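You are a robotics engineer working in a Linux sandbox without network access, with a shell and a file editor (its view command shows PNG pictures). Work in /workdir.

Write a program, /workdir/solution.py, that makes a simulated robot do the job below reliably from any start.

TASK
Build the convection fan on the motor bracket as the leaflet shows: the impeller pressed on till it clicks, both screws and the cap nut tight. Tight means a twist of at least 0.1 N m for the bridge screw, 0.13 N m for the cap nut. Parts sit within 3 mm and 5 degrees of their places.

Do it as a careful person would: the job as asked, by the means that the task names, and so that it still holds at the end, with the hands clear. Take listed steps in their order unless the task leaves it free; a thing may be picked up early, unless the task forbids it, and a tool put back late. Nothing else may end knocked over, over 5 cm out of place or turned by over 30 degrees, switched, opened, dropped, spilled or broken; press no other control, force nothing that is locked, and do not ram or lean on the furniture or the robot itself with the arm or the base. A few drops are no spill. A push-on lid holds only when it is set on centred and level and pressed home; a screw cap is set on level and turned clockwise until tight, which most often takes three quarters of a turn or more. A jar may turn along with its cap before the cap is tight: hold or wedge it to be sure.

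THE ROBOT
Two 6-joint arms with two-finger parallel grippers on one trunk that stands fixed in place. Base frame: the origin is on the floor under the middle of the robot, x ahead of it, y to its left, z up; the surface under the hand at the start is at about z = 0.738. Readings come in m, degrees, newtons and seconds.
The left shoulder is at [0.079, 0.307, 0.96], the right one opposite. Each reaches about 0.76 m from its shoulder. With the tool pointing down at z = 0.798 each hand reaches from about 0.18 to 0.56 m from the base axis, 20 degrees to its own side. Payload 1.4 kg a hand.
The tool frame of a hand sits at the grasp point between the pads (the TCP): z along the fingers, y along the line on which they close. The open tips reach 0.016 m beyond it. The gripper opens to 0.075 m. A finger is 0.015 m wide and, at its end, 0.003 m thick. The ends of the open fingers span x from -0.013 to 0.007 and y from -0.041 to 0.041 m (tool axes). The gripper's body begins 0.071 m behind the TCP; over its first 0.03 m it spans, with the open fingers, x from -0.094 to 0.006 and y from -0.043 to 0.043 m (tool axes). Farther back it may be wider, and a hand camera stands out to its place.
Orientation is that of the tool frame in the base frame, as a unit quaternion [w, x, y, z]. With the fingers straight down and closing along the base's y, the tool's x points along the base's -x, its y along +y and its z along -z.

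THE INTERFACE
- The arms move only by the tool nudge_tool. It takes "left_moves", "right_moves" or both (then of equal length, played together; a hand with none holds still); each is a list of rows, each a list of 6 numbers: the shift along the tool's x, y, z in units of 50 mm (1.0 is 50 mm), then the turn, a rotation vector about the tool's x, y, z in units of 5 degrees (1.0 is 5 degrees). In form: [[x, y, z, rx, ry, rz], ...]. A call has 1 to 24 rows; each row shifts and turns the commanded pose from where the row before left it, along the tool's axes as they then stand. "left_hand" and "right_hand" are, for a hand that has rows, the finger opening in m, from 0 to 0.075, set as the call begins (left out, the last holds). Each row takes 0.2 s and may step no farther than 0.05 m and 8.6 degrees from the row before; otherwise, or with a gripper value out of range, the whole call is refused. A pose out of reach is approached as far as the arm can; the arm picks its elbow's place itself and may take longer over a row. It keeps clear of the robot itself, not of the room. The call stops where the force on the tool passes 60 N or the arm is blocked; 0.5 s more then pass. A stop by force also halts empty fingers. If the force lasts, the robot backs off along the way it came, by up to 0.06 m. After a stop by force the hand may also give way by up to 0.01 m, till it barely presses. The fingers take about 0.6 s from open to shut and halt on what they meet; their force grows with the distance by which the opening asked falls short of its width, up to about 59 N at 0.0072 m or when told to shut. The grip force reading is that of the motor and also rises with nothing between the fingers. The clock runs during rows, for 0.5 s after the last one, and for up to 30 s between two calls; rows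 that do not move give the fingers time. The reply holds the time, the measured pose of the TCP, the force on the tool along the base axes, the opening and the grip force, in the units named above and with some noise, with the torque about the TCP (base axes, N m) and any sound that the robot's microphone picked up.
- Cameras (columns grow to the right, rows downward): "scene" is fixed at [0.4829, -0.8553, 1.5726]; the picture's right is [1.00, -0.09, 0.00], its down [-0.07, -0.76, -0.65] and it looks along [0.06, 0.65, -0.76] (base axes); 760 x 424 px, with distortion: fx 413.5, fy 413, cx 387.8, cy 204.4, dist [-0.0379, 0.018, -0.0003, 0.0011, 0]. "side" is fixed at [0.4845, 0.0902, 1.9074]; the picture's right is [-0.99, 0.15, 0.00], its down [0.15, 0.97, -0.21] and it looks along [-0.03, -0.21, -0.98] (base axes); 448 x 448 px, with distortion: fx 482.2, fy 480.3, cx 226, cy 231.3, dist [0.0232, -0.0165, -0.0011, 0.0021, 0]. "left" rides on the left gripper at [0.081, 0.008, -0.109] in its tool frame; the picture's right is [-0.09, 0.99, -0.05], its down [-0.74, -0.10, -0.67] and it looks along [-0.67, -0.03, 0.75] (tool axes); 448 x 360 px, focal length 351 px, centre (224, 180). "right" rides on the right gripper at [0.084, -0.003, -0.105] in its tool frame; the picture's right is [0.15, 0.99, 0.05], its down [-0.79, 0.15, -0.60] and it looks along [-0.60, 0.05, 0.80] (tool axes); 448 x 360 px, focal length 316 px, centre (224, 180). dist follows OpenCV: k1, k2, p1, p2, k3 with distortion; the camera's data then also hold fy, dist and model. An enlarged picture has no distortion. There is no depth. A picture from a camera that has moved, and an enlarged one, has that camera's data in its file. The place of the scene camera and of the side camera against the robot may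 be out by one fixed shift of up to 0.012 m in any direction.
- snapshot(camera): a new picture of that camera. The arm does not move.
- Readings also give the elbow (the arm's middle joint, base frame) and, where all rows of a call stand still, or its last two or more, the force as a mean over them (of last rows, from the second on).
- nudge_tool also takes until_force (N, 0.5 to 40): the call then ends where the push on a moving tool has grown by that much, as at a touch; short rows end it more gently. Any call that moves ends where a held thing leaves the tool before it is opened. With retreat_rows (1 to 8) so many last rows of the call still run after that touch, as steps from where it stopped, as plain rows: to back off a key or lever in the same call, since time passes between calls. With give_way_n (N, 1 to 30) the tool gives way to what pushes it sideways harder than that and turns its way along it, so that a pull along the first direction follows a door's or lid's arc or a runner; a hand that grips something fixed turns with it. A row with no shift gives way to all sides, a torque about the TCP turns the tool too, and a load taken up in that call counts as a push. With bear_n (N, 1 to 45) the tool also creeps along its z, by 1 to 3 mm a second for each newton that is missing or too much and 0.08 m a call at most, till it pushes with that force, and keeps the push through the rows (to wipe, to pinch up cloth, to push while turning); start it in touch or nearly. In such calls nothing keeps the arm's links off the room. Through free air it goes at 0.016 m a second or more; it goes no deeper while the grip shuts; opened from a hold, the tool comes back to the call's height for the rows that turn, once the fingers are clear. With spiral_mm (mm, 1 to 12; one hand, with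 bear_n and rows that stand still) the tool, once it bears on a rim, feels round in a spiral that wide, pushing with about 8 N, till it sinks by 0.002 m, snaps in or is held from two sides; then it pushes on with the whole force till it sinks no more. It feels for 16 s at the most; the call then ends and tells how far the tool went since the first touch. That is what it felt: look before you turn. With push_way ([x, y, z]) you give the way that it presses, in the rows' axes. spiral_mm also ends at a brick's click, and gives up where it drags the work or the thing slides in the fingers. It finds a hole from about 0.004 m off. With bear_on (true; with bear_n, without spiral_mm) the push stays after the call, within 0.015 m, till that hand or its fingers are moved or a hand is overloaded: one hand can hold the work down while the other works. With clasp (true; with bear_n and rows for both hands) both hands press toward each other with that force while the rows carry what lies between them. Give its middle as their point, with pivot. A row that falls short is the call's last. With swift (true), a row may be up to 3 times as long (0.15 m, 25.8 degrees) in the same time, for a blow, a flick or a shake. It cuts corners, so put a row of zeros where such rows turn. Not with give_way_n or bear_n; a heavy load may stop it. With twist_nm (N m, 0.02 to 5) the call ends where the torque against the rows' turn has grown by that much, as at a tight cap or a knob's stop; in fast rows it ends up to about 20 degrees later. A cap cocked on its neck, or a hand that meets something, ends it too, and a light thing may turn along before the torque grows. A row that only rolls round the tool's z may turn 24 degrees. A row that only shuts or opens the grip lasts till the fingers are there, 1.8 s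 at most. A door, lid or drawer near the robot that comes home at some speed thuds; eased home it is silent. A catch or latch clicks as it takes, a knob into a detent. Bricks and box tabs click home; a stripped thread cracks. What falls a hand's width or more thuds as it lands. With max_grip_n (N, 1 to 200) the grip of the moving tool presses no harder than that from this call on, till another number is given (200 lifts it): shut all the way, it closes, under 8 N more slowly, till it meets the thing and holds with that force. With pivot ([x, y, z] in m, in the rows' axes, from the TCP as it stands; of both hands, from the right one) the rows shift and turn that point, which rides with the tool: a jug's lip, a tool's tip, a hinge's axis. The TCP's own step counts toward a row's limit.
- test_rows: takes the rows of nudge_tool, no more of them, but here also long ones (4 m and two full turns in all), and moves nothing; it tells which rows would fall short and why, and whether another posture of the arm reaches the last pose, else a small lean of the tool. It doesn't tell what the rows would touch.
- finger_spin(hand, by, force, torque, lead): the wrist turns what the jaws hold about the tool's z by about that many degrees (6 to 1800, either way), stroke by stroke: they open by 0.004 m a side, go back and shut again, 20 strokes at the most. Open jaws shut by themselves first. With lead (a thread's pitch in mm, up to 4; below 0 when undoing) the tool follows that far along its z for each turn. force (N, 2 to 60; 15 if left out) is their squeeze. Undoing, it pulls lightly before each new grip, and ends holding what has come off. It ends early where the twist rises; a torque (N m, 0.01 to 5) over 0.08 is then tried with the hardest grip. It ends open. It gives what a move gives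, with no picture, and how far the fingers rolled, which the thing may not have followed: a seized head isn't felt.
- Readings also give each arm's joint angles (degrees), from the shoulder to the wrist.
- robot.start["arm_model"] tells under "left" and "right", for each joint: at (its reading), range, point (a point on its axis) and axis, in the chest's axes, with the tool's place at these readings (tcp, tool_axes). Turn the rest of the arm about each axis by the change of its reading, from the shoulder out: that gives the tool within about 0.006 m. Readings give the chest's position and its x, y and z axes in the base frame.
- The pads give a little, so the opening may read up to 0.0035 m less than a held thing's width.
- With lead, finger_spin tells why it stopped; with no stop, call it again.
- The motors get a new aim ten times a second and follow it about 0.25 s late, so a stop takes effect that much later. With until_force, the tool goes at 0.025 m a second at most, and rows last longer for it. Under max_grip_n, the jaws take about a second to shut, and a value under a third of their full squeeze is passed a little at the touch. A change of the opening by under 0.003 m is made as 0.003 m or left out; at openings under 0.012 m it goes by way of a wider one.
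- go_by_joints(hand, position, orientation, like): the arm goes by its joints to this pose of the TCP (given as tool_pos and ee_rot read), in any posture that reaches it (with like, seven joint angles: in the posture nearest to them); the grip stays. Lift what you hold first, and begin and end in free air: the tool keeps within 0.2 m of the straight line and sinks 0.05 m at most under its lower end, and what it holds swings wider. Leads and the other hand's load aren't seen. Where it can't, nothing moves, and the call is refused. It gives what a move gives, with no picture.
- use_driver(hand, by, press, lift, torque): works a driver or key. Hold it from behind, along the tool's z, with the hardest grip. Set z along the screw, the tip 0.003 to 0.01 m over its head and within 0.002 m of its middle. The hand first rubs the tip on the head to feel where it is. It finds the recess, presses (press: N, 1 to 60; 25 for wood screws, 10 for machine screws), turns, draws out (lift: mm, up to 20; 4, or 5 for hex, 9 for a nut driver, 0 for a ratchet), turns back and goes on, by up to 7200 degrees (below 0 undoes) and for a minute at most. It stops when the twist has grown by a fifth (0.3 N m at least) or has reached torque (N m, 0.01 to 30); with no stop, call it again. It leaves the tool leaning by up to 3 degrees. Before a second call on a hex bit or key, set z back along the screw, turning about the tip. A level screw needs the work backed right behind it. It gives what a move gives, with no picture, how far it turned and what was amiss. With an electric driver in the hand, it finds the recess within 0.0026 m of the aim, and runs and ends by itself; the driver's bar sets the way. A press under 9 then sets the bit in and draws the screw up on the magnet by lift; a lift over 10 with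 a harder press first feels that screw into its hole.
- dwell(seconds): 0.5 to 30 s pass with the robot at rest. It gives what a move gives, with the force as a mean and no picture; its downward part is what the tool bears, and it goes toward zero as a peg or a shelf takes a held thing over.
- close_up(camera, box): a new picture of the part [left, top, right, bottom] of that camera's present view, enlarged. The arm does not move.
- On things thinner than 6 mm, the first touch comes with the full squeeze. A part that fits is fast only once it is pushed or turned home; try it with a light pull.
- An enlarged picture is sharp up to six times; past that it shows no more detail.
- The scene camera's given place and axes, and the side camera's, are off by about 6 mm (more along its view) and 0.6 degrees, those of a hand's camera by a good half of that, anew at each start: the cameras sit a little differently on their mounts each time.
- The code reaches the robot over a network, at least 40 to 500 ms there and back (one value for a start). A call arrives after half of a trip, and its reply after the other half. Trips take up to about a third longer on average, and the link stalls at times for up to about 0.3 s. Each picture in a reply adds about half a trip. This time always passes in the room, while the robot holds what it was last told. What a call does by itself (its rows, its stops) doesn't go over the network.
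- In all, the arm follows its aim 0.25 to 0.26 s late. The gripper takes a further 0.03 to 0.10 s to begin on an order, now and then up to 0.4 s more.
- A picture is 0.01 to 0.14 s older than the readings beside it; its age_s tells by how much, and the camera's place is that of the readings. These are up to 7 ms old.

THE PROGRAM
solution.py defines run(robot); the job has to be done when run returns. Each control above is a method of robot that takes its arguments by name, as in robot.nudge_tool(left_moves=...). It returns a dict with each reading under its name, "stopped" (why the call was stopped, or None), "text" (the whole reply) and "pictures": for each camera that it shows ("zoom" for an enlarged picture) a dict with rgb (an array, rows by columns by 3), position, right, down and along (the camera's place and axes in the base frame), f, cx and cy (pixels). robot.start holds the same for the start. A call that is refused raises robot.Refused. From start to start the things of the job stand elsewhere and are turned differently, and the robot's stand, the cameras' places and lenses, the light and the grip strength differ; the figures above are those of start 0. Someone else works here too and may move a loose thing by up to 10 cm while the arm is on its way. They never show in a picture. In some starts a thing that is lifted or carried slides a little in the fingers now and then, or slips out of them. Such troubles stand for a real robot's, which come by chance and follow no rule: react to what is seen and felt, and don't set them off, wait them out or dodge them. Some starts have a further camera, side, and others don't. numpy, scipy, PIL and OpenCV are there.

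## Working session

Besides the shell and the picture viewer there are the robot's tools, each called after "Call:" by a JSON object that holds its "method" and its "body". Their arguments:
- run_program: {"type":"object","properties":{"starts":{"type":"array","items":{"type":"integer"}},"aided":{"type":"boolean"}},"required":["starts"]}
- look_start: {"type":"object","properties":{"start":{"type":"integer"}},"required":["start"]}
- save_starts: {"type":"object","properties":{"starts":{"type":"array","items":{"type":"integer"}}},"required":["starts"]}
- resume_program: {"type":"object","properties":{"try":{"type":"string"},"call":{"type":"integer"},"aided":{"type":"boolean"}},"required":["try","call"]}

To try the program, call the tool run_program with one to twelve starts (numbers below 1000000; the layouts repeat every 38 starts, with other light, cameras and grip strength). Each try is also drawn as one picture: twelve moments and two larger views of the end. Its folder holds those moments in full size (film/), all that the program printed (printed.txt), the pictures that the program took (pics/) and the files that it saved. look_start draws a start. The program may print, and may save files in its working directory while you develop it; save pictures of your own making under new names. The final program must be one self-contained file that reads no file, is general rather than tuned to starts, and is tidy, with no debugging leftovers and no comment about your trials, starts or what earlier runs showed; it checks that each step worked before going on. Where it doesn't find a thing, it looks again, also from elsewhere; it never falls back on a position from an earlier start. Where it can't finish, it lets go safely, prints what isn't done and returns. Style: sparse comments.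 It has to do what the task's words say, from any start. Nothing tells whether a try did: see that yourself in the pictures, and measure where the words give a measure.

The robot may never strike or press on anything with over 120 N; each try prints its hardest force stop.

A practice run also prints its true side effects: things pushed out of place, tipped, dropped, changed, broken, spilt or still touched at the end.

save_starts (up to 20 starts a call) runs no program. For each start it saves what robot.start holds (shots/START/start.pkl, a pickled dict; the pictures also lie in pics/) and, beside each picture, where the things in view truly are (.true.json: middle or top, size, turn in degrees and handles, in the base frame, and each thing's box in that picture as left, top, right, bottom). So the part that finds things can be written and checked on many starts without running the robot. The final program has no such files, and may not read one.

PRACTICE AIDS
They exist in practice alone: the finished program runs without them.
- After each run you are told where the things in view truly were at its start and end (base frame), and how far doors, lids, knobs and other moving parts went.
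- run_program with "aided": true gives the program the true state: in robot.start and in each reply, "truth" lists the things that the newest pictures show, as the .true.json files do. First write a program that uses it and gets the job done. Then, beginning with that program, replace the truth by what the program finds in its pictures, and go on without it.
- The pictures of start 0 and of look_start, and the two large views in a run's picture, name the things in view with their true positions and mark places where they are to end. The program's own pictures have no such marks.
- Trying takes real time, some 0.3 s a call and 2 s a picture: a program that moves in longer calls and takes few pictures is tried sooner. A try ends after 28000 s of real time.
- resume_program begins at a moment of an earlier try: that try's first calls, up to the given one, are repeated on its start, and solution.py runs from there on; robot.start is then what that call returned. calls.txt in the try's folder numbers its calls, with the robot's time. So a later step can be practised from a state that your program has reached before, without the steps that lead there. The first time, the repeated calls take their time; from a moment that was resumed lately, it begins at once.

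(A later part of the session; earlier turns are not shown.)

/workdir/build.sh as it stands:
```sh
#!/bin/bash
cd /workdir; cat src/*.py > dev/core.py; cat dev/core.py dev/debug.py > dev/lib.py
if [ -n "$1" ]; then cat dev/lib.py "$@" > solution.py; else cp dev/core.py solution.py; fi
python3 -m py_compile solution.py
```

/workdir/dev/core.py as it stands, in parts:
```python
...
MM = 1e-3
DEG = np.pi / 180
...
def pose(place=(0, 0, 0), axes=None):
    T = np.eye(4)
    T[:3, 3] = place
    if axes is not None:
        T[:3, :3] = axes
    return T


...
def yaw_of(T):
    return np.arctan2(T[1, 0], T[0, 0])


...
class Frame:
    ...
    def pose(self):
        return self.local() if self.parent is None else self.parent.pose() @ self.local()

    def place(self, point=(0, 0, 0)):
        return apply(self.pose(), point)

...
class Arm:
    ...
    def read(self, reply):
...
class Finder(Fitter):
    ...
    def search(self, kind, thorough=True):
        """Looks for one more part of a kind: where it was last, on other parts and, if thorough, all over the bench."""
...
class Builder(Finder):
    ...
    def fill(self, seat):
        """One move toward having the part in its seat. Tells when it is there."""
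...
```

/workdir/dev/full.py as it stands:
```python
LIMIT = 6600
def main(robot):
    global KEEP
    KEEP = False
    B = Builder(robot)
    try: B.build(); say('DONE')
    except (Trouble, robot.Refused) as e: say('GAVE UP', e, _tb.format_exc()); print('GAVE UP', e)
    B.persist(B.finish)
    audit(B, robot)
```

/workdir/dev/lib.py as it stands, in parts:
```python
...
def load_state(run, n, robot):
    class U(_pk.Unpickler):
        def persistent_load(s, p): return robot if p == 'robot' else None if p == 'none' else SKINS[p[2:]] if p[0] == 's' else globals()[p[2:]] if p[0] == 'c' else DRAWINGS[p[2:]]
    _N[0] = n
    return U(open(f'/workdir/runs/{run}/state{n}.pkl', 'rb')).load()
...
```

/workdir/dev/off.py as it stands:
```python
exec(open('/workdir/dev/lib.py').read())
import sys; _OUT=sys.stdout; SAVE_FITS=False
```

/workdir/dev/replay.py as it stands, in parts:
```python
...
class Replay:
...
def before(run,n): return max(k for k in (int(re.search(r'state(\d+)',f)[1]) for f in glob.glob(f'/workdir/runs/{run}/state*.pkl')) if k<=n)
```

```bash
cd /workdir && cat src/k_find.py
```

```text
# ---------------------------------------------------------------- finding things

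# Where the hands survey from: the bearing toward the middle, the distance, and the tilt, roll and lean of the tool.
LOOKOUTS = [(-35, 0.27, 8, 0, 0), (5, 0.27, 8, 0, 0), (45, 0.27, 8, 0, 0), (45, 0.42, 24, 100, 0), (5, 0.45, 27, 100, 0),
            (5, 0.45, 24, 100, 30), (45, 0.45, 24, 100, 30), (5, 0.45, 27, -100, 0), (-30, 0.42, 24, -100, 0)]
LARGE = ('bracket', 'stator', 'impeller', 'disc')
# Spots on the flat tops of parts, where a small one may come to lie.
LEDGES = {'bracket': list(itertools.product(range(-64, 65, 32), (-36, 0, 36), [7])),
          'stator': list(itertools.product((-20, 20), (-18, 18), [20])), 'bridge': [(x, 0, 9) for x in (-24, 0, 24)],
          'impeller': [rot(UP * turn)[0] * radius + 2 * UP for radius, step in ((25, 6), (52, 3)) for turn in TURNS[1::step]]}


def attitudes(kind, fallen):
    """How a part may lie, the usual way first."""
    usual = {'screw': LYING['screw'], 'washer': pose(UP * 0.012)}.get(kind, np.eye(4))
    other = {**LYING, 'washer': np.eye(4), 'screw': pose(UP * 16.4 * MM, rot([np.pi, 0, 0]))}
    return [usual, other[kind]] if fallen and kind in other else [usual]


def probes(kind, eye):
    """Some points of a part that show their tone to an eye in the part's frame, and those tones."""
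    shapes, points, tones = DRAWINGS[kind], [], []
    for shape in shapes:
        if shape.solid and shape.tone:
            skin = shape.skin(2 * MM)
            inner = skin - np.clip(0.25 * (skin - skin.mean(0)), -3 * MM, 3 * MM)
            keep = ~covered(shapes, eye, skin, -0.03 * MM)
            for hole in shapes:
                if isinstance(hole, Round) and not hole.solid and hole.radius > 8 * MM and kind != 'rotor':
                    keep &= norm(skin - hole.centre - UP * hole.high, axis=1) > hole.radius
            points += list(inner[keep])
            tones += [shape.tone] * keep.sum()
    chosen = np.random.default_rng(0).permutation(len(points))[:48]
    return np.array(points)[chosen], np.array(tones)[chosen]


def carve(sights, level):
    """The cells of the space over the bench through which no picture shows the bare bench."""
    clear = np.zeros((56, 400, 200), np.uint8)
    for view, C in sights:
        bare = cv2.erode(cv2.medianBlur(view.tones()['bench'].astype(np.uint8), 3), None)
        lens = np.array([[view.f, 0, view.centre[0]], [0, view.f, view.centre[1]], [0, 0, 1]]) @ inv(C)[:3]
        for k, layer in enumerate(clear):
            plane = np.array([[CELL, 0, CORNER[0]], [0, CELL, CORNER[1]], [0, 0, level + k * CELL], [0, 0, 1]])
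            layer |= cv2.warpPerspective(bare, lens @ plane, layer.shape[::-1], flags=cv2.WARP_INVERSE_MAP)
    return clear == 0


def opened(mask, *size):
    return cv2.morphologyEx(mask.astype(np.uint8), cv2.MORPH_OPEN, np.ones(size, np.uint8))


def filled(shape, outlines):
    mask = np.zeros(shape, np.uint8)
    for points in outlines:
        cv2.fillConvexPoly(mask, cv2.convexHull(points.round().clip(-3000, 3000).astype(np.int32)), 1)
    return mask


def in_reach(points):
    return (points[:, 0] > 0.17) & (np.hypot(points[:, 0] - 0.08, abs(points[:, 1]) - 0.2) < 0.75)


class Finder(Fitter):
    """Surveys the bench and finds parts by their colours and edges."""

    def __init__(self, robot):
        super().__init__(robot)
        self.fresh, self.doubts, self.last_seen = {}, Counter(), {}

    def tone_share(self, view, tones, points, names):
        """The share of points, along the last but one axis, that show their tone."""
        u = view.pixels(apply(inv(view.frame.pose()), points))
        x, y = np.moveaxis(u.round().clip(0, view.size - 1).astype(int), -1, 0)
        names = np.broadcast_to(names, x.shape[-1])
        return sum(tones[name][y[..., names == name], x[..., names == name]].sum(-1) for name in set(names)) / len(names)

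    def candidates(self, view, tones, kind, attitude):
        """Poses at which a part could lie, by the colours alone, each with a score."""
        C, (points, names) = view.frame.pose(), probes(kind, attitude[2, :3])
        points = apply(attitude, points)
        middle = points.mean(0)
        size = norm(points - middle, axis=1).max()
        step = max(2, int(0.3 * min(size, 2.2 * points.std(0)[:2].min()) * view.f / (C[2, 3] - self.level())))
        pixels = np.mgrid[4:view.size[0] - 4:step, 4:view.size[1] - 4:step].reshape(2, -1).T
        rays = np.column_stack([(pixels - view.centre) / view.f, np.ones(len(pixels))]) @ C[:3, :3].T
        spots = C[:3, 3] + rays * (self.level() + middle[2] - C[2, 3]) / np.minimum(rays[:, 2:], -0.05)
        spots, circle = spots[in_reach(spots)], np.column_stack([np.cos(TURNS), np.sin(TURNS), 0 * TURNS])
        spots = spots[self.tone_share(view, tones, spots[:, None] + circle[::2] * 0.4 * size, names[:12]) > 0.2]
        if len(spots):
            spots = spots[~self.hider(view)(apply(inv(C), spots))]
        period = SYMMETRY.get(kind, 0) if abs(attitude[2, 2]) > 0.9 else 2 * np.pi
        turns = np.arange(0, period if period > 3 else 1e-3, 30 * DEG if size < 0.02 else 15 * DEG)
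        scores = np.zeros((len(turns), len(spots)))
        for row, turn in zip(scores, turns):
            offsets = (points - middle) @ rot(UP * turn).T
            row += self.tone_share(view, tones, spots[:, None] + offsets, names)
            row -= 0.6 * self.tone_share(view, tones, spots[:, None] + offsets * 2.4, names)
        bare = self.tone_share(view, tones, spots[:, None] + circle * (1.4 * size + 6 * MM), 'bench')
        score = scores.max(0) + np.minimum(bare - 0.4, 0.3 * (bare - 0.4))
        found = []
        while len(found) < 4 and score.max(initial=0) > 0.42:
            k = score.argmax()
            found.append((score[k], yawed(turns[scores[:, k].argmax()], spots[k]) @ pose(-middle) @ attitude))
            score[norm(spots - spots[k], axis=1) < 1.5 * size] = 0
        return found

    def overlap(self, thing):
        """The share of a thing that would lie within others."""
        points, inside = apply(thing.pose(), 0.75 * thing.skin + 0.25 * thing.middle), 0
        for other in self.things:
            if other is not thing:
                inside += Hull(other.skin / MM).distance(apply(inv(other.pose()), points)) < 0
        return np.mean(inside)

    def likeness(self, view, kind, T, off):
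        """The fit of a part some millimetres off T, if its edges and its colours are there."""
        thing = self.add(kind, T, np.zeros(6))
        thing.fix(view.frame, T)
        fit = self.compare(view, thing, thing.doubt(deviations(off + 50 * thing.size, 3, 1, 5), pivot=thing.middle), np.pi)
        if fit:
            thing.fix(self.top, view.frame.pose() @ fit.T)
            points, names = probes(kind, inv(fit.T)[:3, 3])
            colour = self.tone_share(view, view.tones(), apply(thing.pose(), points), names)
            say('confirm', view.cam, kind, thing.place() / MM, f'{fit.score:.2f} {fit.share:.2f} {fit.count} {colour:.2f} {self.overlap(thing):.2f}'); DBG(view, thing, fit)
            if not (fit.good(0.55) and fit.share > 0.7 and (colour > 0.55 or kind in LARGE) and self.overlap(thing) < 0.2):
                fit = None
        self.forget(thing)
        return fit

    def confirm(self, camera, kind, T, ledge=None):
        """Takes an enlarged picture of a candidate, and adds the part in the attitude that matches best.

        Where a ledge is named, T is no more than a spot on that part."""
        thing = self.add(kind, T, np.zeros(6))
        centre, crowded = thing.place(thing.middle), self.overlap(thing) > 0.4
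        self.forget(thing)
        floor, off, fallen = (T[2, 3], 7, True) if ledge else (self.level(), 2, kind in self.last_seen)
        view = None if crowded and not ledge else self.zoom(camera, centre, 1.3 * thing.size + (2.5 * off + 5) * MM)
        found = []
        for attitude in attitudes(kind, fallen)[bool(ledge) and kind == 'washer':] if view else []:
            ray, middle = centre - view.frame.place(), apply(attitude, thing.middle)
            spot = centre + ray * (floor + middle[2] - centre[2]) / ray[2]
            fit = self.likeness(view, kind, pose(spot - middle) @ attitude, off)
            found += [(fit, attitude)] if fit else []
        if found:
            fit, attitude = max(found, key=lambda pair: pair[0].score - 0.003 * pair[0].strain)
            T = view.frame.pose() @ fit.T @ inv(attitude)
            thing = self.add(kind, yawed(yaw_of(T), [*T[:2, 3], floor]) @ attitude,
                             deviations(100, 4 if fallen and not ledge else 0.1, 0.1, 20), ledge)
            self.take(view, thing, fit)
            self.unchart(thing)
            self.fresh[thing] = camera if camera in self.fixed else None
            say('FOUND', kind, thing.place(thing.middle) / MM, round(thing.pose()[2, 2], 1), ledge and ledge.kind, tr(kind))
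            if kind == 'washer' and attitude[2, 3] and not self.known('rest'):
                self.fresh[self.add('rest', pose([*thing.place()[:2], self.level()]), deviations(4, 0.1, 0.1, 5))] = None
        return bool(found)

    def unchart(self, thing):
        """A part that was missed at first may stand in the map as clutter."""
        points = thing.points()
        near = cKDTree(points[:, :2]).query(self.clutter[:, :2])[0] < 0.012
        if self.shore is not None and thing.kind not in self.last_seen:
            self.clutter = self.clutter[~near]

    def known(self, kind):
        return [thing for thing in self.things if thing.kind == kind]

    def missing(self):
        return PARTS - Counter(thing.kind for thing in self.things)

    def spot(self, camera, view):
        """Looks for all missing parts in a picture."""
        outlines = [view.pixels(apply(inv(view.frame.pose()) @ thing.pose(), shape.skin(5 * MM)))
                    for thing in self.things for shape in thing.shapes if shape.solid and thing.kind != 'rest']
        known = cv2.dilate(filled(view.rgb.shape[:2], [u for u in outlines if view.inside(u, -20).any()]), None) > 0
        tones = {tone: mask | known if tone == 'bench' else mask & ~known for tone, mask in view.tones().items()}
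        for kind in [kind for kind in self.missing() if all(self.blur(view, twin) < 0.012 for twin in self.known(kind))]:
            found = [entry for attitude in attitudes(kind, kind == 'rotor' and kind in self.last_seen)
                     for entry in self.candidates(view, tones, kind, attitude)]
            for score, T in sorted(found, key=lambda entry: -entry[0])[:self.missing()[kind] + 2]:
                if self.missing()[kind]:
                    say('cand', kind, T[:3, 3] / MM, round(score, 2))
                    self.confirm(camera, kind, T)

    def shows(self, view, thing):
        points = apply(inv(view.frame.pose()) @ thing.pose(), thing.skin[::1 + len(thing.skin) // 60])
        return np.mean(view.inside(view.pixels(points), 8) & ~self.hider(view, thing)(points))

    def blur(self, view, thing):
        return np.trace(self.belief.relation(view.frame, thing)[1][:3, :3]) ** 0.5

    def scan(self, camera, view):
        """Gets its bearings from the large known things, checks fresh finds from this side, and looks for more."""
        large = [thing for thing in self.things if thing.size > 0.025 and thing.kind != 'rest' and self.shows(view, thing) > 0.4]
        for thing in sorted(large, key=lambda thing: -thing.size):
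            self.measure(view, thing, least=0.55)
        for thing in [thing for thing in self.things if self.fresh.get(thing, camera) != camera]:
            if self.shows(view, thing) < 0.7 or self.blur(view, thing) > 0.015:
                continue
            close = self.zoom(camera, thing.place(thing.middle), 1.3 * thing.size + 0.01)
            if self.measure(close, thing, thing.doubt(deviations(1, 0, 0, 3), pivot=thing.middle), 0.5, np.pi):
                del self.fresh[thing]
            elif self.shows(view, thing) > 0.9:
                say('unconfirmed', thing.kind, camera)
                self.doubts[thing] += 1
                if self.doubts[thing] > 2:
                    self.forget(thing)
        for first, second in itertools.combinations(self.things, 2):
            if first.kind == second.kind and norm(first.place(first.middle) - second.place(second.middle)) < 8 * MM:
                self.forget(second)
        self.spot(camera, view)
        view.maps.clear()

    def visit(self, arm, inward, radius, tilt, roll, lean):
        heading = inward * arm.mirror * DEG
        axes = hand_axes(heading, tilt * DEG, lean * arm.mirror * DEG) @ rot(UP * roll * arm.mirror * DEG)
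        self.travel(arm, pose(arm.base + rot(UP * heading) @ [radius, 0, 0.085 if roll else 0.06], axes), 0.075)

    def fixed_views(self, points, radius):
        for arm in self.arms:
            self.park(arm)
        for camera, point in itertools.product(self.fixed, points):
            view = self.zoom(camera, np.array([*point[:2], self.level()]), radius)
            if view:
                yield camera, view

    def close_views(self, points):
        for point in points:
            arm = self.peer(np.array([*point[:2], self.level()]))
            if arm:
                yield arm.side, self.shoot(arm.side)

    def wide_views(self):
        for arm in self.arms:
            yield from self.fixed_views([(0.5, -0.1), (0.5, 0.2), (0.5, -0.4)], 0.2)
            for stop in LOOKOUTS:
                with suppress(Blocked):
                    self.visit(arm, *stop)
                    view = self.shoot(arm.side)
                    self.measure_fingers(arm, view)
                    yield arm.side, view

    def search_ledges(self, kind):
        """Looks for a small part on top of the flat ones, from two sides."""
        for ledge in [thing for thing in self.things if thing.kind in LEDGES and kind not in (*LARGE, 'rotor')] * 2:
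            arm = self.peer(ledge.place(np.mean(LEDGES[ledge.kind], 0) * MM))
            view = arm and self.shoot(arm.side)
            if self.measure(view, ledge, ledge.doubt(deviations(3, 0, 0, 3), pivot=ledge.middle)):
                spots = ledge.place(np.array(LEDGES[ledge.kind]) * MM)
                hidden = self.hider(view)(apply(inv(view.frame.pose()), spots + UP * 5 * MM))
                if any(self.confirm(arm.side, kind, pose(spot), ledge) for spot in spots[~hidden]):
                    return True
        return False

    def search(self, kind, thorough=True):
        """Looks for one more part of a kind: where it was last, on other parts and, if thorough, all over the bench."""
        count, near = len(self.known(kind)), [self.last_seen[kind]] if kind in self.last_seen else []
        grid = [(x, y) for y in np.arange(-0.54, 0.5, 0.14) for x in (0.28, 0.45, 0.62) if self.inland(np.array([x + 0.05, y]))]

        def tour(*views):
            for camera, view in itertools.chain(*views):
                self.scan(camera, view)
                if len(self.known(kind)) > count:
                    return True
            return False
        say('SEARCH', kind, near, thorough, tr(kind))
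        return (tour(self.close_views(near * 2), self.fixed_views(near, 0.16)) or self.search_ledges(kind)
                or thorough and tour(self.wide_views() if near else [], self.close_views(grid)))

    def regain(self):
        """Finds where the fan stands, after something may have pushed it. Tells whether it was seen."""
        near = next((arm for arm in self.arms if not arm.parked), None)
        for shift in (4, 20, 45):
            hands = (arm.side for arm in self.vantages(near, self.mounted['bracket'].place()))
            if any(self.review(camera, shift) for camera in itertools.chain(hands, self.fixed)):
                return True
        return False

    def register(self, view, C):
        """The pose, near C, from which an earlier picture shows the things where they are now known to be."""
        kept = self.belief.x.copy(), self.belief.P.copy()
        self.belief.P *= 0.01
        view.frame = Frame(self.belief, None, C, deviations(3, 3, 0.4, 0.4))
        for thing in sorted(self.things, key=lambda thing: -thing.size):
            if self.shows(view, thing) > 0.5:
                self.measure(view, thing, least=0.55)
        C = view.frame.pose()
        self.belief.x, self.belief.P = kept
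        view.maps.clear()
        return C

    def chart(self, solid):
        """Maps the bench's outline, and all that stands on it besides the parts."""
        _, labels, stats, _ = cv2.connectedComponentsWithStats(opened(~solid[0], 5, 5))
        top = filled(labels.shape, [np.argwhere(labels == 1 + stats[1:, cv2.CC_STAT_AREA].argmax())[:, ::-1]])
        self.shore = cv2.distanceTransform(top, cv2.DIST_L2, 5) * CELL
        known = cv2.dilate(filled(top.shape, [cells(thing.points()) for thing in self.things]), None)
        foot = solid[0] & (self.shore > 2 * CELL) & (known == 0)
        leaflets = opened(foot, 5, 5) & cv2.dilate(opened(foot, 41, 13), np.ones((9, 25), np.uint8))
        heights = opened(foot & (leaflets == 0), 3, 3) * np.maximum(solid.cumprod(0, np.uint8).sum(0, int), 61 * (
            (solid[32:54].mean(0) > 0.9) & solid[:15].all(0)))  # a driver's handle stands out over its shaft
        heights = np.where(leaflets, np.minimum(1.9 * leaflets.cumsum(1), 66), heights)  # leaflets lean back
        x, y = np.meshgrid(*(CORNER[k] + CELL * np.arange(top.shape[1 - k]) for k in (0, 1)))
        beyond = cv2.distanceTransform(1 - top, cv2.DIST_L2, 5) * CELL
        heights[(abs(beyond - 0.06) < CELL / 2) & (y < -0.4) & (x > 0.4)] = 50  # the next table
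        body = np.arange(67)[:, None, None] < heights
        k, j, i = np.nonzero(body & ~binary_erosion(body, border_value=1))
        points = np.column_stack([x[j, i], y[j, i], self.level() + (k + 0.5) * CELL])
        self.clutter = points[in_reach(points)]

    def survey(self):
        sights, arms = [], {arm.side: arm for arm in self.arms}
        for arm in self.arms:
            arm.relax()
        for camera, view in self.wide_views():
            self.scan(camera, view)
            sights.append((view, arms.get(camera), arms[camera].q if camera in arms else None))
        for frame in [self.top] + self.known('bracket'):  # from here on, the map is held to these two
            now = self.belief.x[frame.own]
            self.belief.learn(lambda: self.belief.x[frame.own] - now, frame.own, np.diag(deviations(0.2, 0.2, 1, 0.2) ** -2))
        self.chart(carve([(view, self.register(view, arm.pose(q) @ arm.camera.local() if arm else view.frame.pose()))
                          for view, arm, q in sights], self.level()))
```

```bash
cd /workdir && ./build.sh dev/full.py && cat > /tmp/t1.py <<'E'
exec(open('/workdir/dev/replay.py').read()); SAVE_FITS=False
import time
for s,n in [(16,797),(6,519),(13,557),(6,445),(16,506),(16,677)]:
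    run=f'038_start{s}'; n=before(run,n); B=load_state(run,n,Replay(run,n)); print('==',s,n); t=time.time()
    seat=next(x for x in B.seats if not x.done); print(seat.kind, bool(seat.part))
    try: B.fill(seat)
    except End: print('end')
    except Trouble as e: print('trouble',e)
    print('cpu',time.time()-t)
run='038_start6'; B=load_state(run,519,Replay(run,519)); B.seats[8].done=True
t=time.time()
try: B.fill(B.seats[9])
except End: print('end')
except Trouble as e: print('trouble',e)
print('cpu',time.time()-t)
E
python3 /tmp/t1.py
```

```text
== 16 797
disc True
cpu 0.0001842975616455078
== 6 519
screw True
#519 STEADY left (-0.06, -0.044) [  0.  60. -90.] 4.471824942946375 [-39.65  52.53  48.08 -70.74   9.43 -87.5 ]
end
cpu 2.011809825897217
== 13 557
screw True
#557 STEADY left (-0.06, -0.044) [-22.92  20.   -90.  ] inf [-20.41  24.78  45.08   3.06  11.4  -55.26]
#557 TIGHTEN right 110.33838910710665 -9.661610892893357
end
cpu 3.0529367923736572
== 6 445
bridge True
cpu 0.00018858909606933594
== 16 506
screw True
#506 STEADY left (-0.06, 0.044) [-22.92  60.   -90.  ] 6.209052657243138 [-27.3   55.15  27.21 -47.07  30.59 -70.2 ]
end
cpu 2.151714324951172
== 16 677
screw True
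#677 STEADY left (-0.06, 0.044) [-22.92  40.   -90.  ] 0.8605031027654464 [-30.87  48.82  14.44  -8.42  20.04 -64.31]
end
cpu 1.9301083087921143
#519 PLAN screw inf
#519 halfway screw 1 7.7044456225986435 inf
#519 PICK screw [666.34 167.92 730.02] left tilt 39.0 room 10.000000000000002 cost 5.445565464859649 Style(x=0, z=11, width=13, floor=0, cost=5, axis=None, turn=0, lean=0) q [-10.03  72.54 -41.53  21.37  14.3   14.9 ]
end
cpu 1.912250280380249
```

```bash
cd /workdir && cat src/h_space.py && cat > /tmp/t2.py <<'E'
exec(open('/workdir/dev/replay.py').read()); SAVE_FITS=False
import time
run='038_start16'; B=load_state(run,797,Replay(run,797)); B.seats[10].done=True
t=time.time()
try: B.fill(B.seats[11])
except End: print('end')
except Trouble as e: print('trouble',e)
print('cpu',time.time()-t)
for s in (0,1,6,10,11,13,14,15,16,17,18,19):
    run=f'038_start{s}'
    for n in sorted(int(re.search(r'state(\d+)',f)[1]) for f in glob.glob(f'/workdir/runs/{run}/state*.pkl')):
        if n<400: continue
        B=load_state(run,n,Replay(run,n)); seat=next((x for x in B.seats if not x.done),None)
        if seat and seat.kind=='screw' and seat.part:
            b=B.mounted['bracket']
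            print('==',s,n,b.place()/MM,yaw_of(b.pose())/DEG,[round(norm((b.place()-a.base)[:2]),3) for a in B.arms])
            try: B.fill(seat)
            except End: pass
            except Trouble as e: print('trouble',e)
E
python3 /tmp/t2.py
```

```text
# ---------------------------------------------------------------- free space

FAR = 0.025


class Blocked(Trouble):
    """No way has room enough."""


def body_distance(points, base):
    shelf = np.maximum(points[:, 0] - 0.18, points[:, 2] - 0.86)
    return np.minimum(shelf, norm(points[:, :2] - base[:2], axis=1) - 0.09)


def awkwardness(q, leeway=0.0):
    room = slack(q) / DEG + leeway
    return np.inf if room < 3 else 0.15 * max(0, 9 - room) + 0.15 * q[5] ** 2 + 0.8 * q[4] ** 2


def tightness(room, wanted=6 * MM):
    return np.inf if room < 1.2 * MM else 6 * max(0, 1 - room / wanted) ** 2


class Space:
    """What an arm has to keep clear of."""

    def __init__(self, bench, arm, without=(), extra=()):
        self.arm, self.level = arm, bench.level()
        things = [thing for thing in bench.things if thing not in without and thing is not arm.held]
        arms = [arm.partner.surface(arm.partner.q)] if arm.partner.busy else []
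        self.points = np.vstack([bench.clutter, *extra, *arms] + [thing.points() for thing in things])
        self.tree = cKDTree(self.points)

    def near(self, T, floor=-np.inf):
        """The points near the hand and above a floor, in the tool's frame."""
        p = apply(inv(T), self.points)
        return p[(abs(p - (0, 0, -0.09)) < (0.145, 0.09, 0.135)).all(1) & (self.points[:, 2] > floor)]

    def hand_room(self, T, width, floor=-np.inf):
        corners = apply(T, self.arm.corners)
        return np.concatenate([*self.arm.distance(self.near(T, floor), width), corners[:, 2] - self.level - 3 * MM,
                               body_distance(corners, self.arm.base), [FAR]]).min()

    def link_room(self, q):
        centres, radii = self.arm.balls(q)
        return (np.minimum(self.tree.query(centres, distance_upper_bound=0.1)[0], centres[:, 2] - self.level) - radii)[:-3].min()

    def room(self, q, width):
        T = self.arm.pose(q)
        tips = apply(T, [(0, width / 2, 0.016), (0, -width / 2, 0.016)])
        room = min(self.hand_room(T, width), self.link_room(q), tips[:, 2].min() - self.level)
        if self.arm.held:
            load = apply(T @ self.arm.held.local(), self.arm.held.skin[::1 + len(self.arm.held.skin) // 250])
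            load[:, 2] -= self.arm.held.weight * MM
            room = min(room, self.tree.query(load, distance_upper_bound=FAR)[0].min(),
                       load[:, 2].min() - self.level, body_distance(load, self.arm.base).min())
        return room

    def cost(self, T, floor, wanted):
        """How awkward and how cramped it is to have the shut hand at T."""
        q = self.arm.joints(T)
        cost = awkwardness(q)
        return cost + tightness(min(self.hand_room(T, 0, floor), self.link_room(q)), wanted) if cost < np.inf else cost

    def sight(self, T, point):
        """Whether the hand's camera sees a point with the tool at T."""
        camera = T @ self.arm.mount
        seen = apply(inv(camera), point)
        ray = np.linspace(point, camera[:3, 3], 60)[int(0.9 / norm(seen)):]
        return (abs(seen[:2]) + 3 * MM < seen[2] * self.arm.field).all() and (
            self.tree.query(ray, distance_upper_bound=3 * MM)[0] > 1).all()

    def raised(self, q, height):
        """Stops on the way straight up to a height."""
        rise = height - forward(q, self.arm.base)[2, 3]
        return [lifted(q, part) for part in np.linspace(0, rise, 1 + max(0, int(np.ceil(rise / 0.055))))[1:]]

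    def detours(self, start, goal):
        yield []
        low = min(forward(q, self.arm.base)[2, 3] for q in (start, goal))
        for rise in (0.03, 0.06, 0.09, 0.12, 0.15, 0.19, 0.24):
            yield self.raised(start, low + rise) + self.raised(goal, low + rise)[::-1]
        for height, rise in itertools.product((0.2, 0.28), (0.05, 0.12, 0.2)):
            hub = inverse(pose([0.3, 0, self.level + height], hand_axes(0, 15 * DEG)), self.arm.base * UP)
            hubs = [np.concatenate([q[:1], hub[1:5], q[5:] / 2]) for q in (start, goal)]
            yield self.raised(start, low + rise) + hubs + self.raised(goal, low + rise)[::-1]

    def steps(self, stops):
        route = []
        for a, b in zip(stops, stops[1:]):
            x = untwist(inv(forward(a, self.arm.base)) @ forward(b, self.arm.base))
            n = int(np.ceil(max(norm(x[:3]) / 0.028, norm(x[3:]) / (7 * DEG), abs(b - a).max() / (8 * DEG)) - 1e-6))
            route += [a + (b - a) * (k + 1) / n for k in range(n)]
        before = ([stops[0]] * 2 + route)[-2]
        return route[:-1] + [before + (stops[-1] - before) * share for share in (0.6, 0.9, 1)]

    def soundings(self, route, width):
        """Places along a route with the room at each; the less room, the closer together."""
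        room = 0
        for a, b in zip([self.arm.q] + route, route):
            x = untwist(inv(forward(a, self.arm.base)) @ forward(b, self.arm.base))
            length, share = norm(x[:3]) + 0.06 * norm(x[3:]) + 1e-9, 0
            while share < 1:
                share = min(1, share + (max(room, 0) + 5 * MM) / length)
                q = a + share * (b - a)
                room = self.room(q, width)
                yield self.arm.pose(q)[:3, 3], room

    def route(self, goal, width):
        """Joint readings that lead to the goal by the lowest way that has room."""
        ends = [(self.arm.pose(q)[:3, 3], self.room(q, width)) for q in (self.arm.q, goal)]
        least = min(4 * MM, min(room for _, room in ends) - 2 * MM)
        best, best_lack = None, np.inf
        for detour in self.detours(self.arm.q, goal):
            route, lack = self.steps([self.arm.q, *detour, goal]), 0
            for place, room in self.soundings(route, width):
                wanted = min(0.02, *(end_room - 2 * MM + 0.2 * norm(place - end) for end, end_room in ends))
                lack = max(lack, wanted - room) if room > least else np.inf
                if lack >= best_lack - MM:
                    break
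            else:
                best, best_lack = route, lack
            if best_lack < MM:
                break
        if best is None:
            raise Blocked(f'the {self.arm.side} arm finds no free way')
        return best


#797 PLAN collar inf
#797 DRAW collar right [ 48. -90.] [-30.31 -17.5    0.  ] 13.64683985915943 []
end
cpu 1.6149272918701172
== 0 425 [ 425.04 -113.11  734.19] -63.19348840421895 [np.float64(0.551), np.float64(0.41)]
#425 STEADY left (-0.06, -0.044) [ 22.92  60.   -90.  ] 6.647428600195549 [ -53.15   50.79   44.22  -60.4   -20.5  -104.97]
== 0 544 [ 425.03 -113.15  734.2 ] -63.179050562215785 [np.float64(0.551), np.float64(0.41)]
#544 STEADY left (-0.06, -0.044) [22.92 40.   90.  ] 0.8091775362924815 [-61.87  44.54  21.27  -8.6  -20.29  60.91]
== 1 619 [358.64  16.31 732.34] 56.48394924622463 [np.float64(0.412), np.float64(0.435)]
#619 STEADY right (-0.06, -0.044) [22.92 60.   90.  ] 6.617361888718742 [ 17.91  49.45  53.18 -63.85 -36.49  63.92]
== 1 744 [358.61  16.3  732.34] 56.4983451573712 [np.float64(0.412), np.float64(0.435)]
#744 STEADY left (0.06, 0.044) [-22.92  60.   -90.  ] 4.107591711948028 [-12.47  48.01  62.17 -73.12  38.54 -61.77]
== 6 519 [419.7  -97.52 727.95] -80.24678422842581 [np.float64(0.536), np.float64(0.413)]
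#519 STEADY left (-0.06, -0.044) [  0.  60. -90.] 4.471824942946375 [-39.65  52.53  48.08 -70.74   9.43 -87.5 ]
== 6 658 [419.59 -97.6  727.83] -80.19192380396272 [np.float64(0.536), np.float64(0.413)]
#658 STEADY left (-0.06, -0.044) [  0.  60. -90.] 4.504853024646923 [-39.63  52.51  48.12 -70.78   9.49 -87.44]
== 10 502 [433.13 133.61 734.  ] 65.72695625038726 [np.float64(0.409), np.float64(0.572)]
#502 STEADY right (-0.06, 0.044) [-22.92  60.    90.  ] 6.0231017485176 [ 58.    50.16  42.   -60.92  25.58 107.25]
== 10 624 [432.9  133.6  734.01] 65.86191582477561 [np.float64(0.408), np.float64(0.572)]
#624 STEADY right (-0.06, 0.044) [-22.92  30.   -90.  ] 0.7132991599515471 [ 63.72  47.     7.16   7.91  16.94 -57.79]
== 11 558 [351.29  26.46 728.8 ] 46.62737798823194 [np.float64(0.4), np.float64(0.437)]
#558 STEADY right (-0.06, -0.044) [22.92 60.   90.  ] 5.658881907912937 [ 22.73  49.9   58.03 -72.54 -34.59  63.42]
== 11 712 [351.29  26.49 728.76] 46.59979911175844 [np.float64(0.4), np.float64(0.437)]
#712 STEADY left (-0.06, -0.044) [-22.92  20.   -90.  ] inf [-44.18  42.88  13.2   14.3    7.99 -56.64]
#712 TIGHTEN right 106.80338190254805 -13.196618097451946
== 13 557 [327.07  46.55 737.33] -133.25512832287262 [np.float64(0.368), np.float64(0.437)]
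#557 STEADY left (-0.06, -0.044) [-22.92  20.   -90.  ] inf [-20.41  24.78  45.08   3.06  11.4  -55.26]
#557 TIGHTEN right 110.33838910710665 -9.661610892893357
== 13 772 [305.81  85.91 737.34] -120.06445688193496 [np.float64(0.326), np.float64(0.457)]
#772 STEADY right (0, 0.044) [22.92 40.   90.  ] 3.6954609124447124 [ 38.71  42.4   25.8  -12.01 -24.42  60.16]
== 14 452 [343.94 -15.67 744.5 ] 135.25768364628777 [np.float64(0.425), np.float64(0.402)]
#452 STEADY right (-0.06, 0.044) [22.92 60.   90.  ] 6.870964373998108 [ 11.3   44.61  65.29 -74.94 -41.51  64.29]
== 14 569 [343.94 -15.69 744.51] 135.2656191061058 [np.float64(0.425), np.float64(0.402)]
#569 STEADY left (-0.06, -0.044) [-22.92  20.   -90.  ] inf [-36.    48.01  -1.4   25.45   8.06 -57.92]
#569 TIGHTEN right 159.18244596077767 79.18244596077767
== 15 423 [331.88 -78.82 733.88] 139.04927758798394 [np.float64(0.466), np.float64(0.351)]
#423 STEADY left (0, -0.044) [  0.  50. -90.] 3.3454759883641407 [-41.22  41.82  47.32 -51.14   6.97 -86.06]
== 15 527 [331.88 -78.83 733.88] 139.05996351904446 [np.float64(0.466), np.float64(0.351)]
#527 STEADY left (-0.06, -0.044) [-22.92  60.   -90.  ] 6.234447963081441 [-33.27  54.5   25.4  -46.31  33.02 -69.97]
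== 16 506 [ 421.52 -104.89  729.88] -62.62911246360355 [np.float64(0.543), np.float64(0.411)]
#506 STEADY left (-0.06, 0.044) [-22.92  60.   -90.  ] 6.209052657243138 [-27.3   55.15  27.21 -47.07  30.59 -70.2 ]
== 16 677 [ 422.32 -106.64  729.69] -63.914528410878326 [np.float64(0.545), np.float64(0.411)]
#677 STEADY left (-0.06, 0.044) [-22.92  40.   -90.  ] 0.8605031027654464 [-30.87  48.82  14.44  -8.42  20.04 -64.31]
== 17 513 [ 409.75 -141.31  745.91] -56.681354532110944 [np.float64(0.563), np.float64(0.384)]
#513 STEADY left (-0.06, 0.044) [-22.92  60.   -90.  ] 6.932350698440612 [-32.1   52.18  26.   -43.92  30.67 -69.39]
== 17 660 [ 409.75 -141.27  745.91] -56.66864528715399 [np.float64(0.563), np.float64(0.384)]
#660 STEADY left (-0.06, 0.044) [-22.92  40.   -90.  ] 0.8427443432748619 [-35.31  46.64  12.91  -5.84  20.4  -62.68]
== 18 726 [ 379.55 -134.89  745.7 ] -62.78779425835999 [np.float64(0.54), np.float64(0.36)]
#726 STEADY left (-0.06, 0.044) [-22.92  60.   -90.  ] 6.71258576338618 [-29.83  51.53  30.1  -42.78  37.21 -67.35]
== 19 921 [355.1  -23.41 742.12] -50.85535770002106 [np.float64(0.438), np.float64(0.404)]
#921 STEADY left (-0.06, 0.044) [-22.92  60.   -90.  ] 6.480196430994791 [-19.04  44.96  56.78 -62.45  38.01 -64.04]
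```

```bash
cd /workdir && cat src/f_arm.py
```

```text
# ---------------------------------------------------------------- arms

STILL = [0.0] * 6
ROW = np.repeat([0.05, 5 * DEG], 3)
WOBBLE = deviations(0.7, 0.7, 0.15, 0.15)
SAG = np.array([0, 0.4, 0.1, 1.3, 1.4, 0]) * DEG
LASH = np.array([0.13, 0.06, 0.02, 0.04, 0.1, 0.06]) * DEG
RATTLE = np.array([0.08, 0.04, 0.03, 0.04, 0.06, 0.04]) * DEG
STIFFNESS = np.array([80, 80, 80, 10, 10, 10])
FRICTION = np.array([0.42, 0, 0, 0.72, 0.72, 0.72]) * DEG
LOADED_FRICTION = np.array([0, 1.1, 1.0, 1.2, 1.2, 0]) * DEG
UNEVEN = np.array([0.06, 0.13, 0.18, 0.14, 0.08, 0.08, 0.04, 0.08, 0.1, 0.1, 0.06, 0.06]) * DEG


def camera_pose(picture):
    U, _, V = np.linalg.svd(np.array([picture['right'], picture['down'], picture['along']], float).T)
    return pose(picture['position'], U @ V)


class Drag(Belief):
    """Learns how far the command has to run ahead of each joint, against friction and the weight in the hand."""

    def __init__(self):
        super().__init__()
        self.lasting, self.local, self.weight = self.add(UNEVEN + 0.03 * DEG), self.add(UNEVEN), self.add([0])

    def lead(self, load, lever, way):
        bias, band = (self.x[self.lasting] + self.x[self.local]).reshape(2, 6)
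        return bias + way * (band + FRICTION + LOADED_FRICTION * abs(load)) + self.x[self.weight] * lever / STIFFNESS

    def carry(self, weight):
        self.fade(self.weight, 0, (0.45 * weight) ** 2)
        self.x[self.weight] = weight


class Arm:
    """Moves one arm by its joints, makes up for their friction and tells where the tool truly is."""
    busy, parked, partner = False, False, None

    def __init__(self, robot, side, belief):
        self.robot, self.side, self.belief, self.drag = robot, side, belief, Drag()
        self.mirror = 1 if side == 'right' else -1
        model = robot.start['arm_model'][side]
        self.base = np.array(model['point'][0]) * [1, 1, 0] + robot.start['chest position']
        self.q, self.play, self.held, self.hold = self.angles(model['at']), np.zeros(6), None, None
        self.offset = belief.add(np.array([0.5, 0.7, 0.6, 3, 2.5, 2.5]) * DEG)
        self.sag = belief.add(np.array([0, 0.3, 0.4, 0.5, 0.8, 0.1]) * DEG)
        self.stand = belief.add(deviations(14, 12, 0.8, 0.1))
        self.wobble, self.rattle = belief.add(WOBBLE), belief.add(RATTLE)
        trimmed = pose(self.base + [0.35, 0, -0.08], hand_axes(0))
        self.settle(inverse(trimmed, self.base))
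        belief.learn(lambda: (self.pose() - trimmed)[:3, 3], self.slots(), np.eye(3) / (2.5 * MM) ** 2)
        self.read(robot.start)
        self.aim, self.heard = forward(self.q, self.base), ''
        tool = pose(robot.start[side + '_tool_pos'], (np.array(model['tool_axes']) @ robot.start['chest axes']).T)
        lens = robot.start['pictures'][side]
        self.mount, self.field = twist(untwist(inv(tool) @ camera_pose(lens))), np.array([lens['cx'], lens['cy']]) / lens['f']
        self.camera = Frame(belief, self, self.mount, deviations(2.5, 3, 0.4, 0.4))
        eye = self.mount[:3, 3] / MM
        cube = apply(pose(eye, self.mount[:3, :3]), list(itertools.product((-12, 12), (-12, 12), (-24, 0))))
        boom = [(x, eye[1] + y, eye[2] + z) for x in (-20, eye[0]) for y in (-8, 8) for z in (-16, -3)]
        self.hulls = HAND_HULLS + [Hull(cube), Hull(boom)]
        self.corners = np.vstack([hull.corners for hull in self.hulls])

    def angles(self, j):
        return np.array([self.mirror * j[0], j[1], j[3] - 90, j[4], self.mirror * (j[5] - 90), self.mirror * j[6]]) * DEG

    def read(self, reply):
        self.reply = reply
        q = self.angles(reply[self.side + '_joint angles'])
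        T = forward(q, self.base)
        R = Rotation.from_quat(np.roll(reply[self.side + '_ee_rot'], -1)).as_matrix()
        miss = untwist(pose(reply[self.side + '_tool_pos'] - T[:3, 3], R @ T[:3, :3].T))
        weight = np.array([17, 17, 17, 1, 1, 1])
        J = jacobian(q, self.base) * weight[:, None]
        self.settle(q + solve(J.T @ J + np.eye(6), J.T @ (miss * weight)))
        self.width, self.torque = reply[self.side + '_grip_width'], reply[self.side + '_wrist_torque'][2]

    def settle(self, q):
        step, self.q = q - self.q, q
        self.play = np.clip(self.play + np.where(abs(step) > 0.1 * DEG, step / (0.1 * DEG), 0), -1, 1)
        self.load = self.loads(q)[0]
        keep = np.exp(-abs(step).max() / (40 * DEG))
        self.belief.fade(self.wobble, keep, np.diag(WOBBLE ** 2) * (1 - keep ** 2))
        self.drag.fade(self.drag.local, keep, np.diag(UNEVEN ** 2) * (1 - keep ** 2))
        self.shake(np.exp(-abs(step).max() / (3 * DEG)))

    def shake(self, keep=0.0, size=1.0):
        self.belief.fade(self.rattle, keep, np.diag((size * RATTLE) ** 2) * (1 - keep ** 2))

    def loads(self, q):
        """How heavily gravity loads each joint, and the joints' levers to the fingertips."""
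        places, axes, T = chain(q, self.base)
        arms = apply(T, [(-0.04, 0, -0.12), (0, 0, 0.012)])[:, None] - places
        hand, tips = axes[:, 0] * arms[..., 1] - axes[:, 1] * arms[..., 0]
        return -(hand + tips * self.drag.x[self.drag.weight] / 16) / 0.3, tips

    def error(self, load):
        return self.belief.x[self.offset] + self.belief.x[self.rattle] - LASH * self.play + (self.belief.x[self.sag] + SAG) * load

    def root(self):
        x = self.belief.x[self.stand]
        return pose(self.base + x[:3], rot(x[3:]))

    def pose(self, q=None):
        q = self.q + self.error(self.load) if q is None else q + self.error(self.loads(q)[0])
        return self.root() @ forward(q, np.zeros(3)) @ twist(self.belief.x[self.wobble])

    def slots(self):
        return self.offset + self.sag + self.stand + self.wobble + self.rattle

    def joints(self, T):
        """The joint readings at which the tool is truly at T."""
        q = inverse(inv(self.root()) @ T @ twist(-self.belief.x[self.wobble]), np.zeros(3))
        return q - self.error(self.loads(q - self.belief.x[self.offset])[0])

    def command(self, q, way=0, push=0):
        """The joint command under which joints that move this way arrive at q, with that push downward."""
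        load, lever = self.loads(q)
        lead = self.drag.lead(load, lever, way) - push * lever / STIFFNESS
        return np.clip(q + lead, LOWEST - 1.5 * DEG, HIGHEST + 2 * DEG)

    def rows_to(self, q):
        start, goal = self.aim, forward(q, self.base)
        x = untwist(inv(start) @ goal)
        rows, n = [], int(max(norm(x[:3]) / 0.048, norm(x[3:]) / (8.3 * DEG))) + 1
        for k in range(n):
            row = untwist(inv(self.aim) @ between(start, goal, (k + 1) / n))
            self.aim = self.aim @ twist(row)
            rows.append((row / ROW).tolist())
        return rows

    def send(self, rows, opening=None, **options):
        """Plays rows. Tells whether they ran to their end; a stop that was not asked for is trouble."""
        if opening is not None:
            options[self.side + '_hand'] = float(np.clip(opening, 0, 0.075))
        for k in range(0, len(rows), 24):
            reply = self.robot.nudge_tool(**{self.side + '_moves': rows[k:k + 24]}, **options)
            options.pop(self.side + '_hand', None)
            self.read(reply)
            self.heard += ' '.join(line for line in reply['text'].split('\n') if line.startswith('heard'))
            if reply['stopped'] or 'out of reach' in reply['text']:
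                self.resume()
                if 'torque' in (reply['stopped'] or '') or 'left the tool' in (reply['stopped'] or '') and not self.held:
                    return False
                raise Trouble(f'the {self.side} arm was stopped: {reply["stopped"] or "out of reach"}')
        return True

    def follow(self, route, opening=None, rest=1, free=True, push=0, **options):
        """Goes through a list of joint readings, a row or more for each."""
        rows, last, way, run = [], self.q, np.zeros(6), np.zeros(6)
        least = (0.1 if len(route) > 1 else 0.02) * DEG
        for k, q in enumerate(route):
            ahead = route[min(k + 1, len(route) - 1)] - last
            ahead = np.where(abs(ahead) > 0.2 * DEG, ahead, route[-1] - last)
            turned = np.where(abs(ahead) > least, np.sign(ahead), way)
            run = np.where(turned == way, run, 0) + abs(q - last)
            way = turned
            if k == 0:
                rows += self.rows_to(self.command(last, 0.8 * way))
            command = self.command(q + LASH * (way - self.play) * abs(way), way, push)
            rows += self.rows_to(command)
            last = q
        ended = self.send(rows + [STILL] * rest, opening, **options)
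        if ended and free and rest:
            loads = self.loads(last)
            self.drag.learn(lambda: self.drag.lead(*loads, way) - command + self.q, list(range(len(self.drag.x))),
                            np.diag((run > (0.7 * DEG if len(route) > 1 else least)) / (0.14 * DEG) ** 2))
        return ended

    def trim(self, point, goal, tolerance, yaw=None, lower=True, tries=8):
        """Brings a point of the tool to the goal by wrist and shoulder; without `lower`, all but the shoulder's part."""
        for _ in range(tries):
            T, J, step = self.pose(), jacobian(self.q, self.base, point), np.zeros(6)
            miss = np.append(goal - apply(T, point), 0 if yaw is None else wrap(yaw - bearing(T[:3, 1])))
            step[[1, 3, 4, 5]] = solve(np.vstack([J[:3], np.eye(6)[5] if yaw is None else J[5]])[:, [1, 3, 4, 5]], miss)
            rates = J[:3] if lower else J[:2] - np.outer(J[:2, 1], J[2] / J[2, 1])
            effect = abs(step) * (norm(rates, axis=0) + (yaw is not None) * 0.026 * abs(J[5]))
            say('  trim', effect[[1, 3, 4, 5]] * np.sign(step[[1, 3, 4, 5]]) / MM)
            if effect.max() < tolerance:
                break
            self.follow([np.clip(self.q + step * (effect >= tolerance), LOWEST, HIGHEST)])

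    def downward(self, point):
        """The shoulder's turn that lowers a point of the tool by a metre, and the way that the point goes with it."""
        way = jacobian(self.q, self.base, point)[:3, 1]
        return np.eye(6)[1] / -way[2], way / -way[2]

    def rise(self, height, step):
        route = [self.q]
        line = self.line(self.pose(), pose(UP * height) @ self.pose(), step)
        for q in line:
            route.append(q if slack(q) > 0 else lifted(route[-1], height / len(line)))
        self.follow(route[1:])

    def line(self, start, goal, step=0.02):
        x = untwist(inv(start) @ goal)
        n = int(max(norm(x[:3]) / step, norm(x[3:]) / (6 * DEG))) + 1
        return [self.joints(between(start, goal, (k + 1) / n)) for k in range(n)]

    def go(self, goal, step=0.01, **options):
        route = self.line(self.pose(), goal, step)
        if min(map(slack, route)) < min(slack(self.q), 0) - 1.5 * DEG:
            raise Trouble(f'the {self.side} arm cannot reach that far')
        self.follow(route, **options)

    def aim_at(self, T):
        """Commands a pose outright, so that the errors of many rows do not add up."""
        turn = np.roll(Rotation.from_matrix(T[:3, :3]).as_quat(), 1)
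        try:
            self.read(self.robot.go_by_joints(hand=self.side, position=T[:3, 3].tolist(), orientation=turn.tolist()))
            self.aim = T
        except self.robot.Refused as refusal:
            say('REFUSED', refusal)
            self.read(self.robot.nudge_tool(**{self.side + '_moves': self.rows_to(inverse(T, self.base))}))

    def relax(self):
        """Takes all strain off the joints where they stand."""
        self.aim_at(forward(self.command(self.q), self.base))

    def resume(self):
        """A stop sets the commands of both arms to where they are, and so lets them sag."""
        other, wanted = self.partner, self.partner.aim
        self.aim, other.aim = forward(self.q, self.base), forward(other.q, other.base)
        self.relax()
        other.aim_at(wanted)

    def grip(self, opening, wait=2):
        self.send(self.rows_to(self.command(self.q)) + [STILL] * wait, opening)

    def holding(self):
        return self.held is not None and self.width > max(self.hold.width - 7 * MM, 2 * MM)

    def balls(self, q):
        """Centres and radii of balls round the arm's links, and then round the hand."""
        places, _, T = chain(q, self.base)
        links = [places[k] + share * (places[k + 1] - places[k]) for k in (1, 2) for share in (0.25, 0.5, 0.75, 1)]
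        hand = apply(T, [(-0.045, 0, -0.1), self.mount[:3, 3], (-0.02, 0, -0.025)])
        return np.vstack([links, places[4], hand]), np.array([55, 55, 55, 60, 60, 55, 50, 50, 50, 70, 35, 55]) * MM

    def surface(self, q):
        """Points on the links and on the shut hand."""
        centres, radii = self.balls(q)
        ways = np.array([way for way in itertools.product((-1, 0, 1), repeat=3) if any(way)])
        links = centres[:-3, None] + radii[:-3, None, None] * ways / norm(ways, axis=1)[:, None]
        hand = np.vstack([np.linspace(a, b, 7) for hull in self.hulls + FINGER_HULLS
                          for a, b in itertools.combinations(hull.corners, 2)])
        return np.vstack([*links, apply(self.pose(q), np.vstack([hand, hand * [1, -1, 1]]))])

    def distance(self, points, width):
        """How far points in the tool's frame are from the fingers, and from the rest of the hand."""
        folded = points.copy()
        folded[:, 1] = abs(points[:, 1]) - width / 2
        return (np.min([hull.distance(folded) for hull in FINGER_HULLS], 0),
                np.min([hull.distance(points) for hull in self.hulls], 0))

    def hides(self, eye, points, own):
        hidden = np.zeros(len(points), bool)
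        if not own:
            rays = points - eye
            for centre, radius in list(zip(*self.balls(self.q)))[:-3]:
                share = (rays @ (centre - eye) / (rays ** 2).sum(1)).clip(0, 1)
                hidden |= norm(eye + share[:, None] * rays - centre, axis=1) < radius
        T = inv(self.pose())
        eye, points = apply(T, eye), apply(T, points)
        hidden |= covered(HAND_HULLS if own else self.hulls, eye, points, 3 * MM)
        shift = np.array([0, self.width / 2, 0])
        for flip in ([1, 1, 1], [1, -1, 1]):
            hidden |= covered(FINGER_HULLS, eye * flip - shift, points * flip - shift, (0.2 if own else 1.5) * MM)
        return hidden
```

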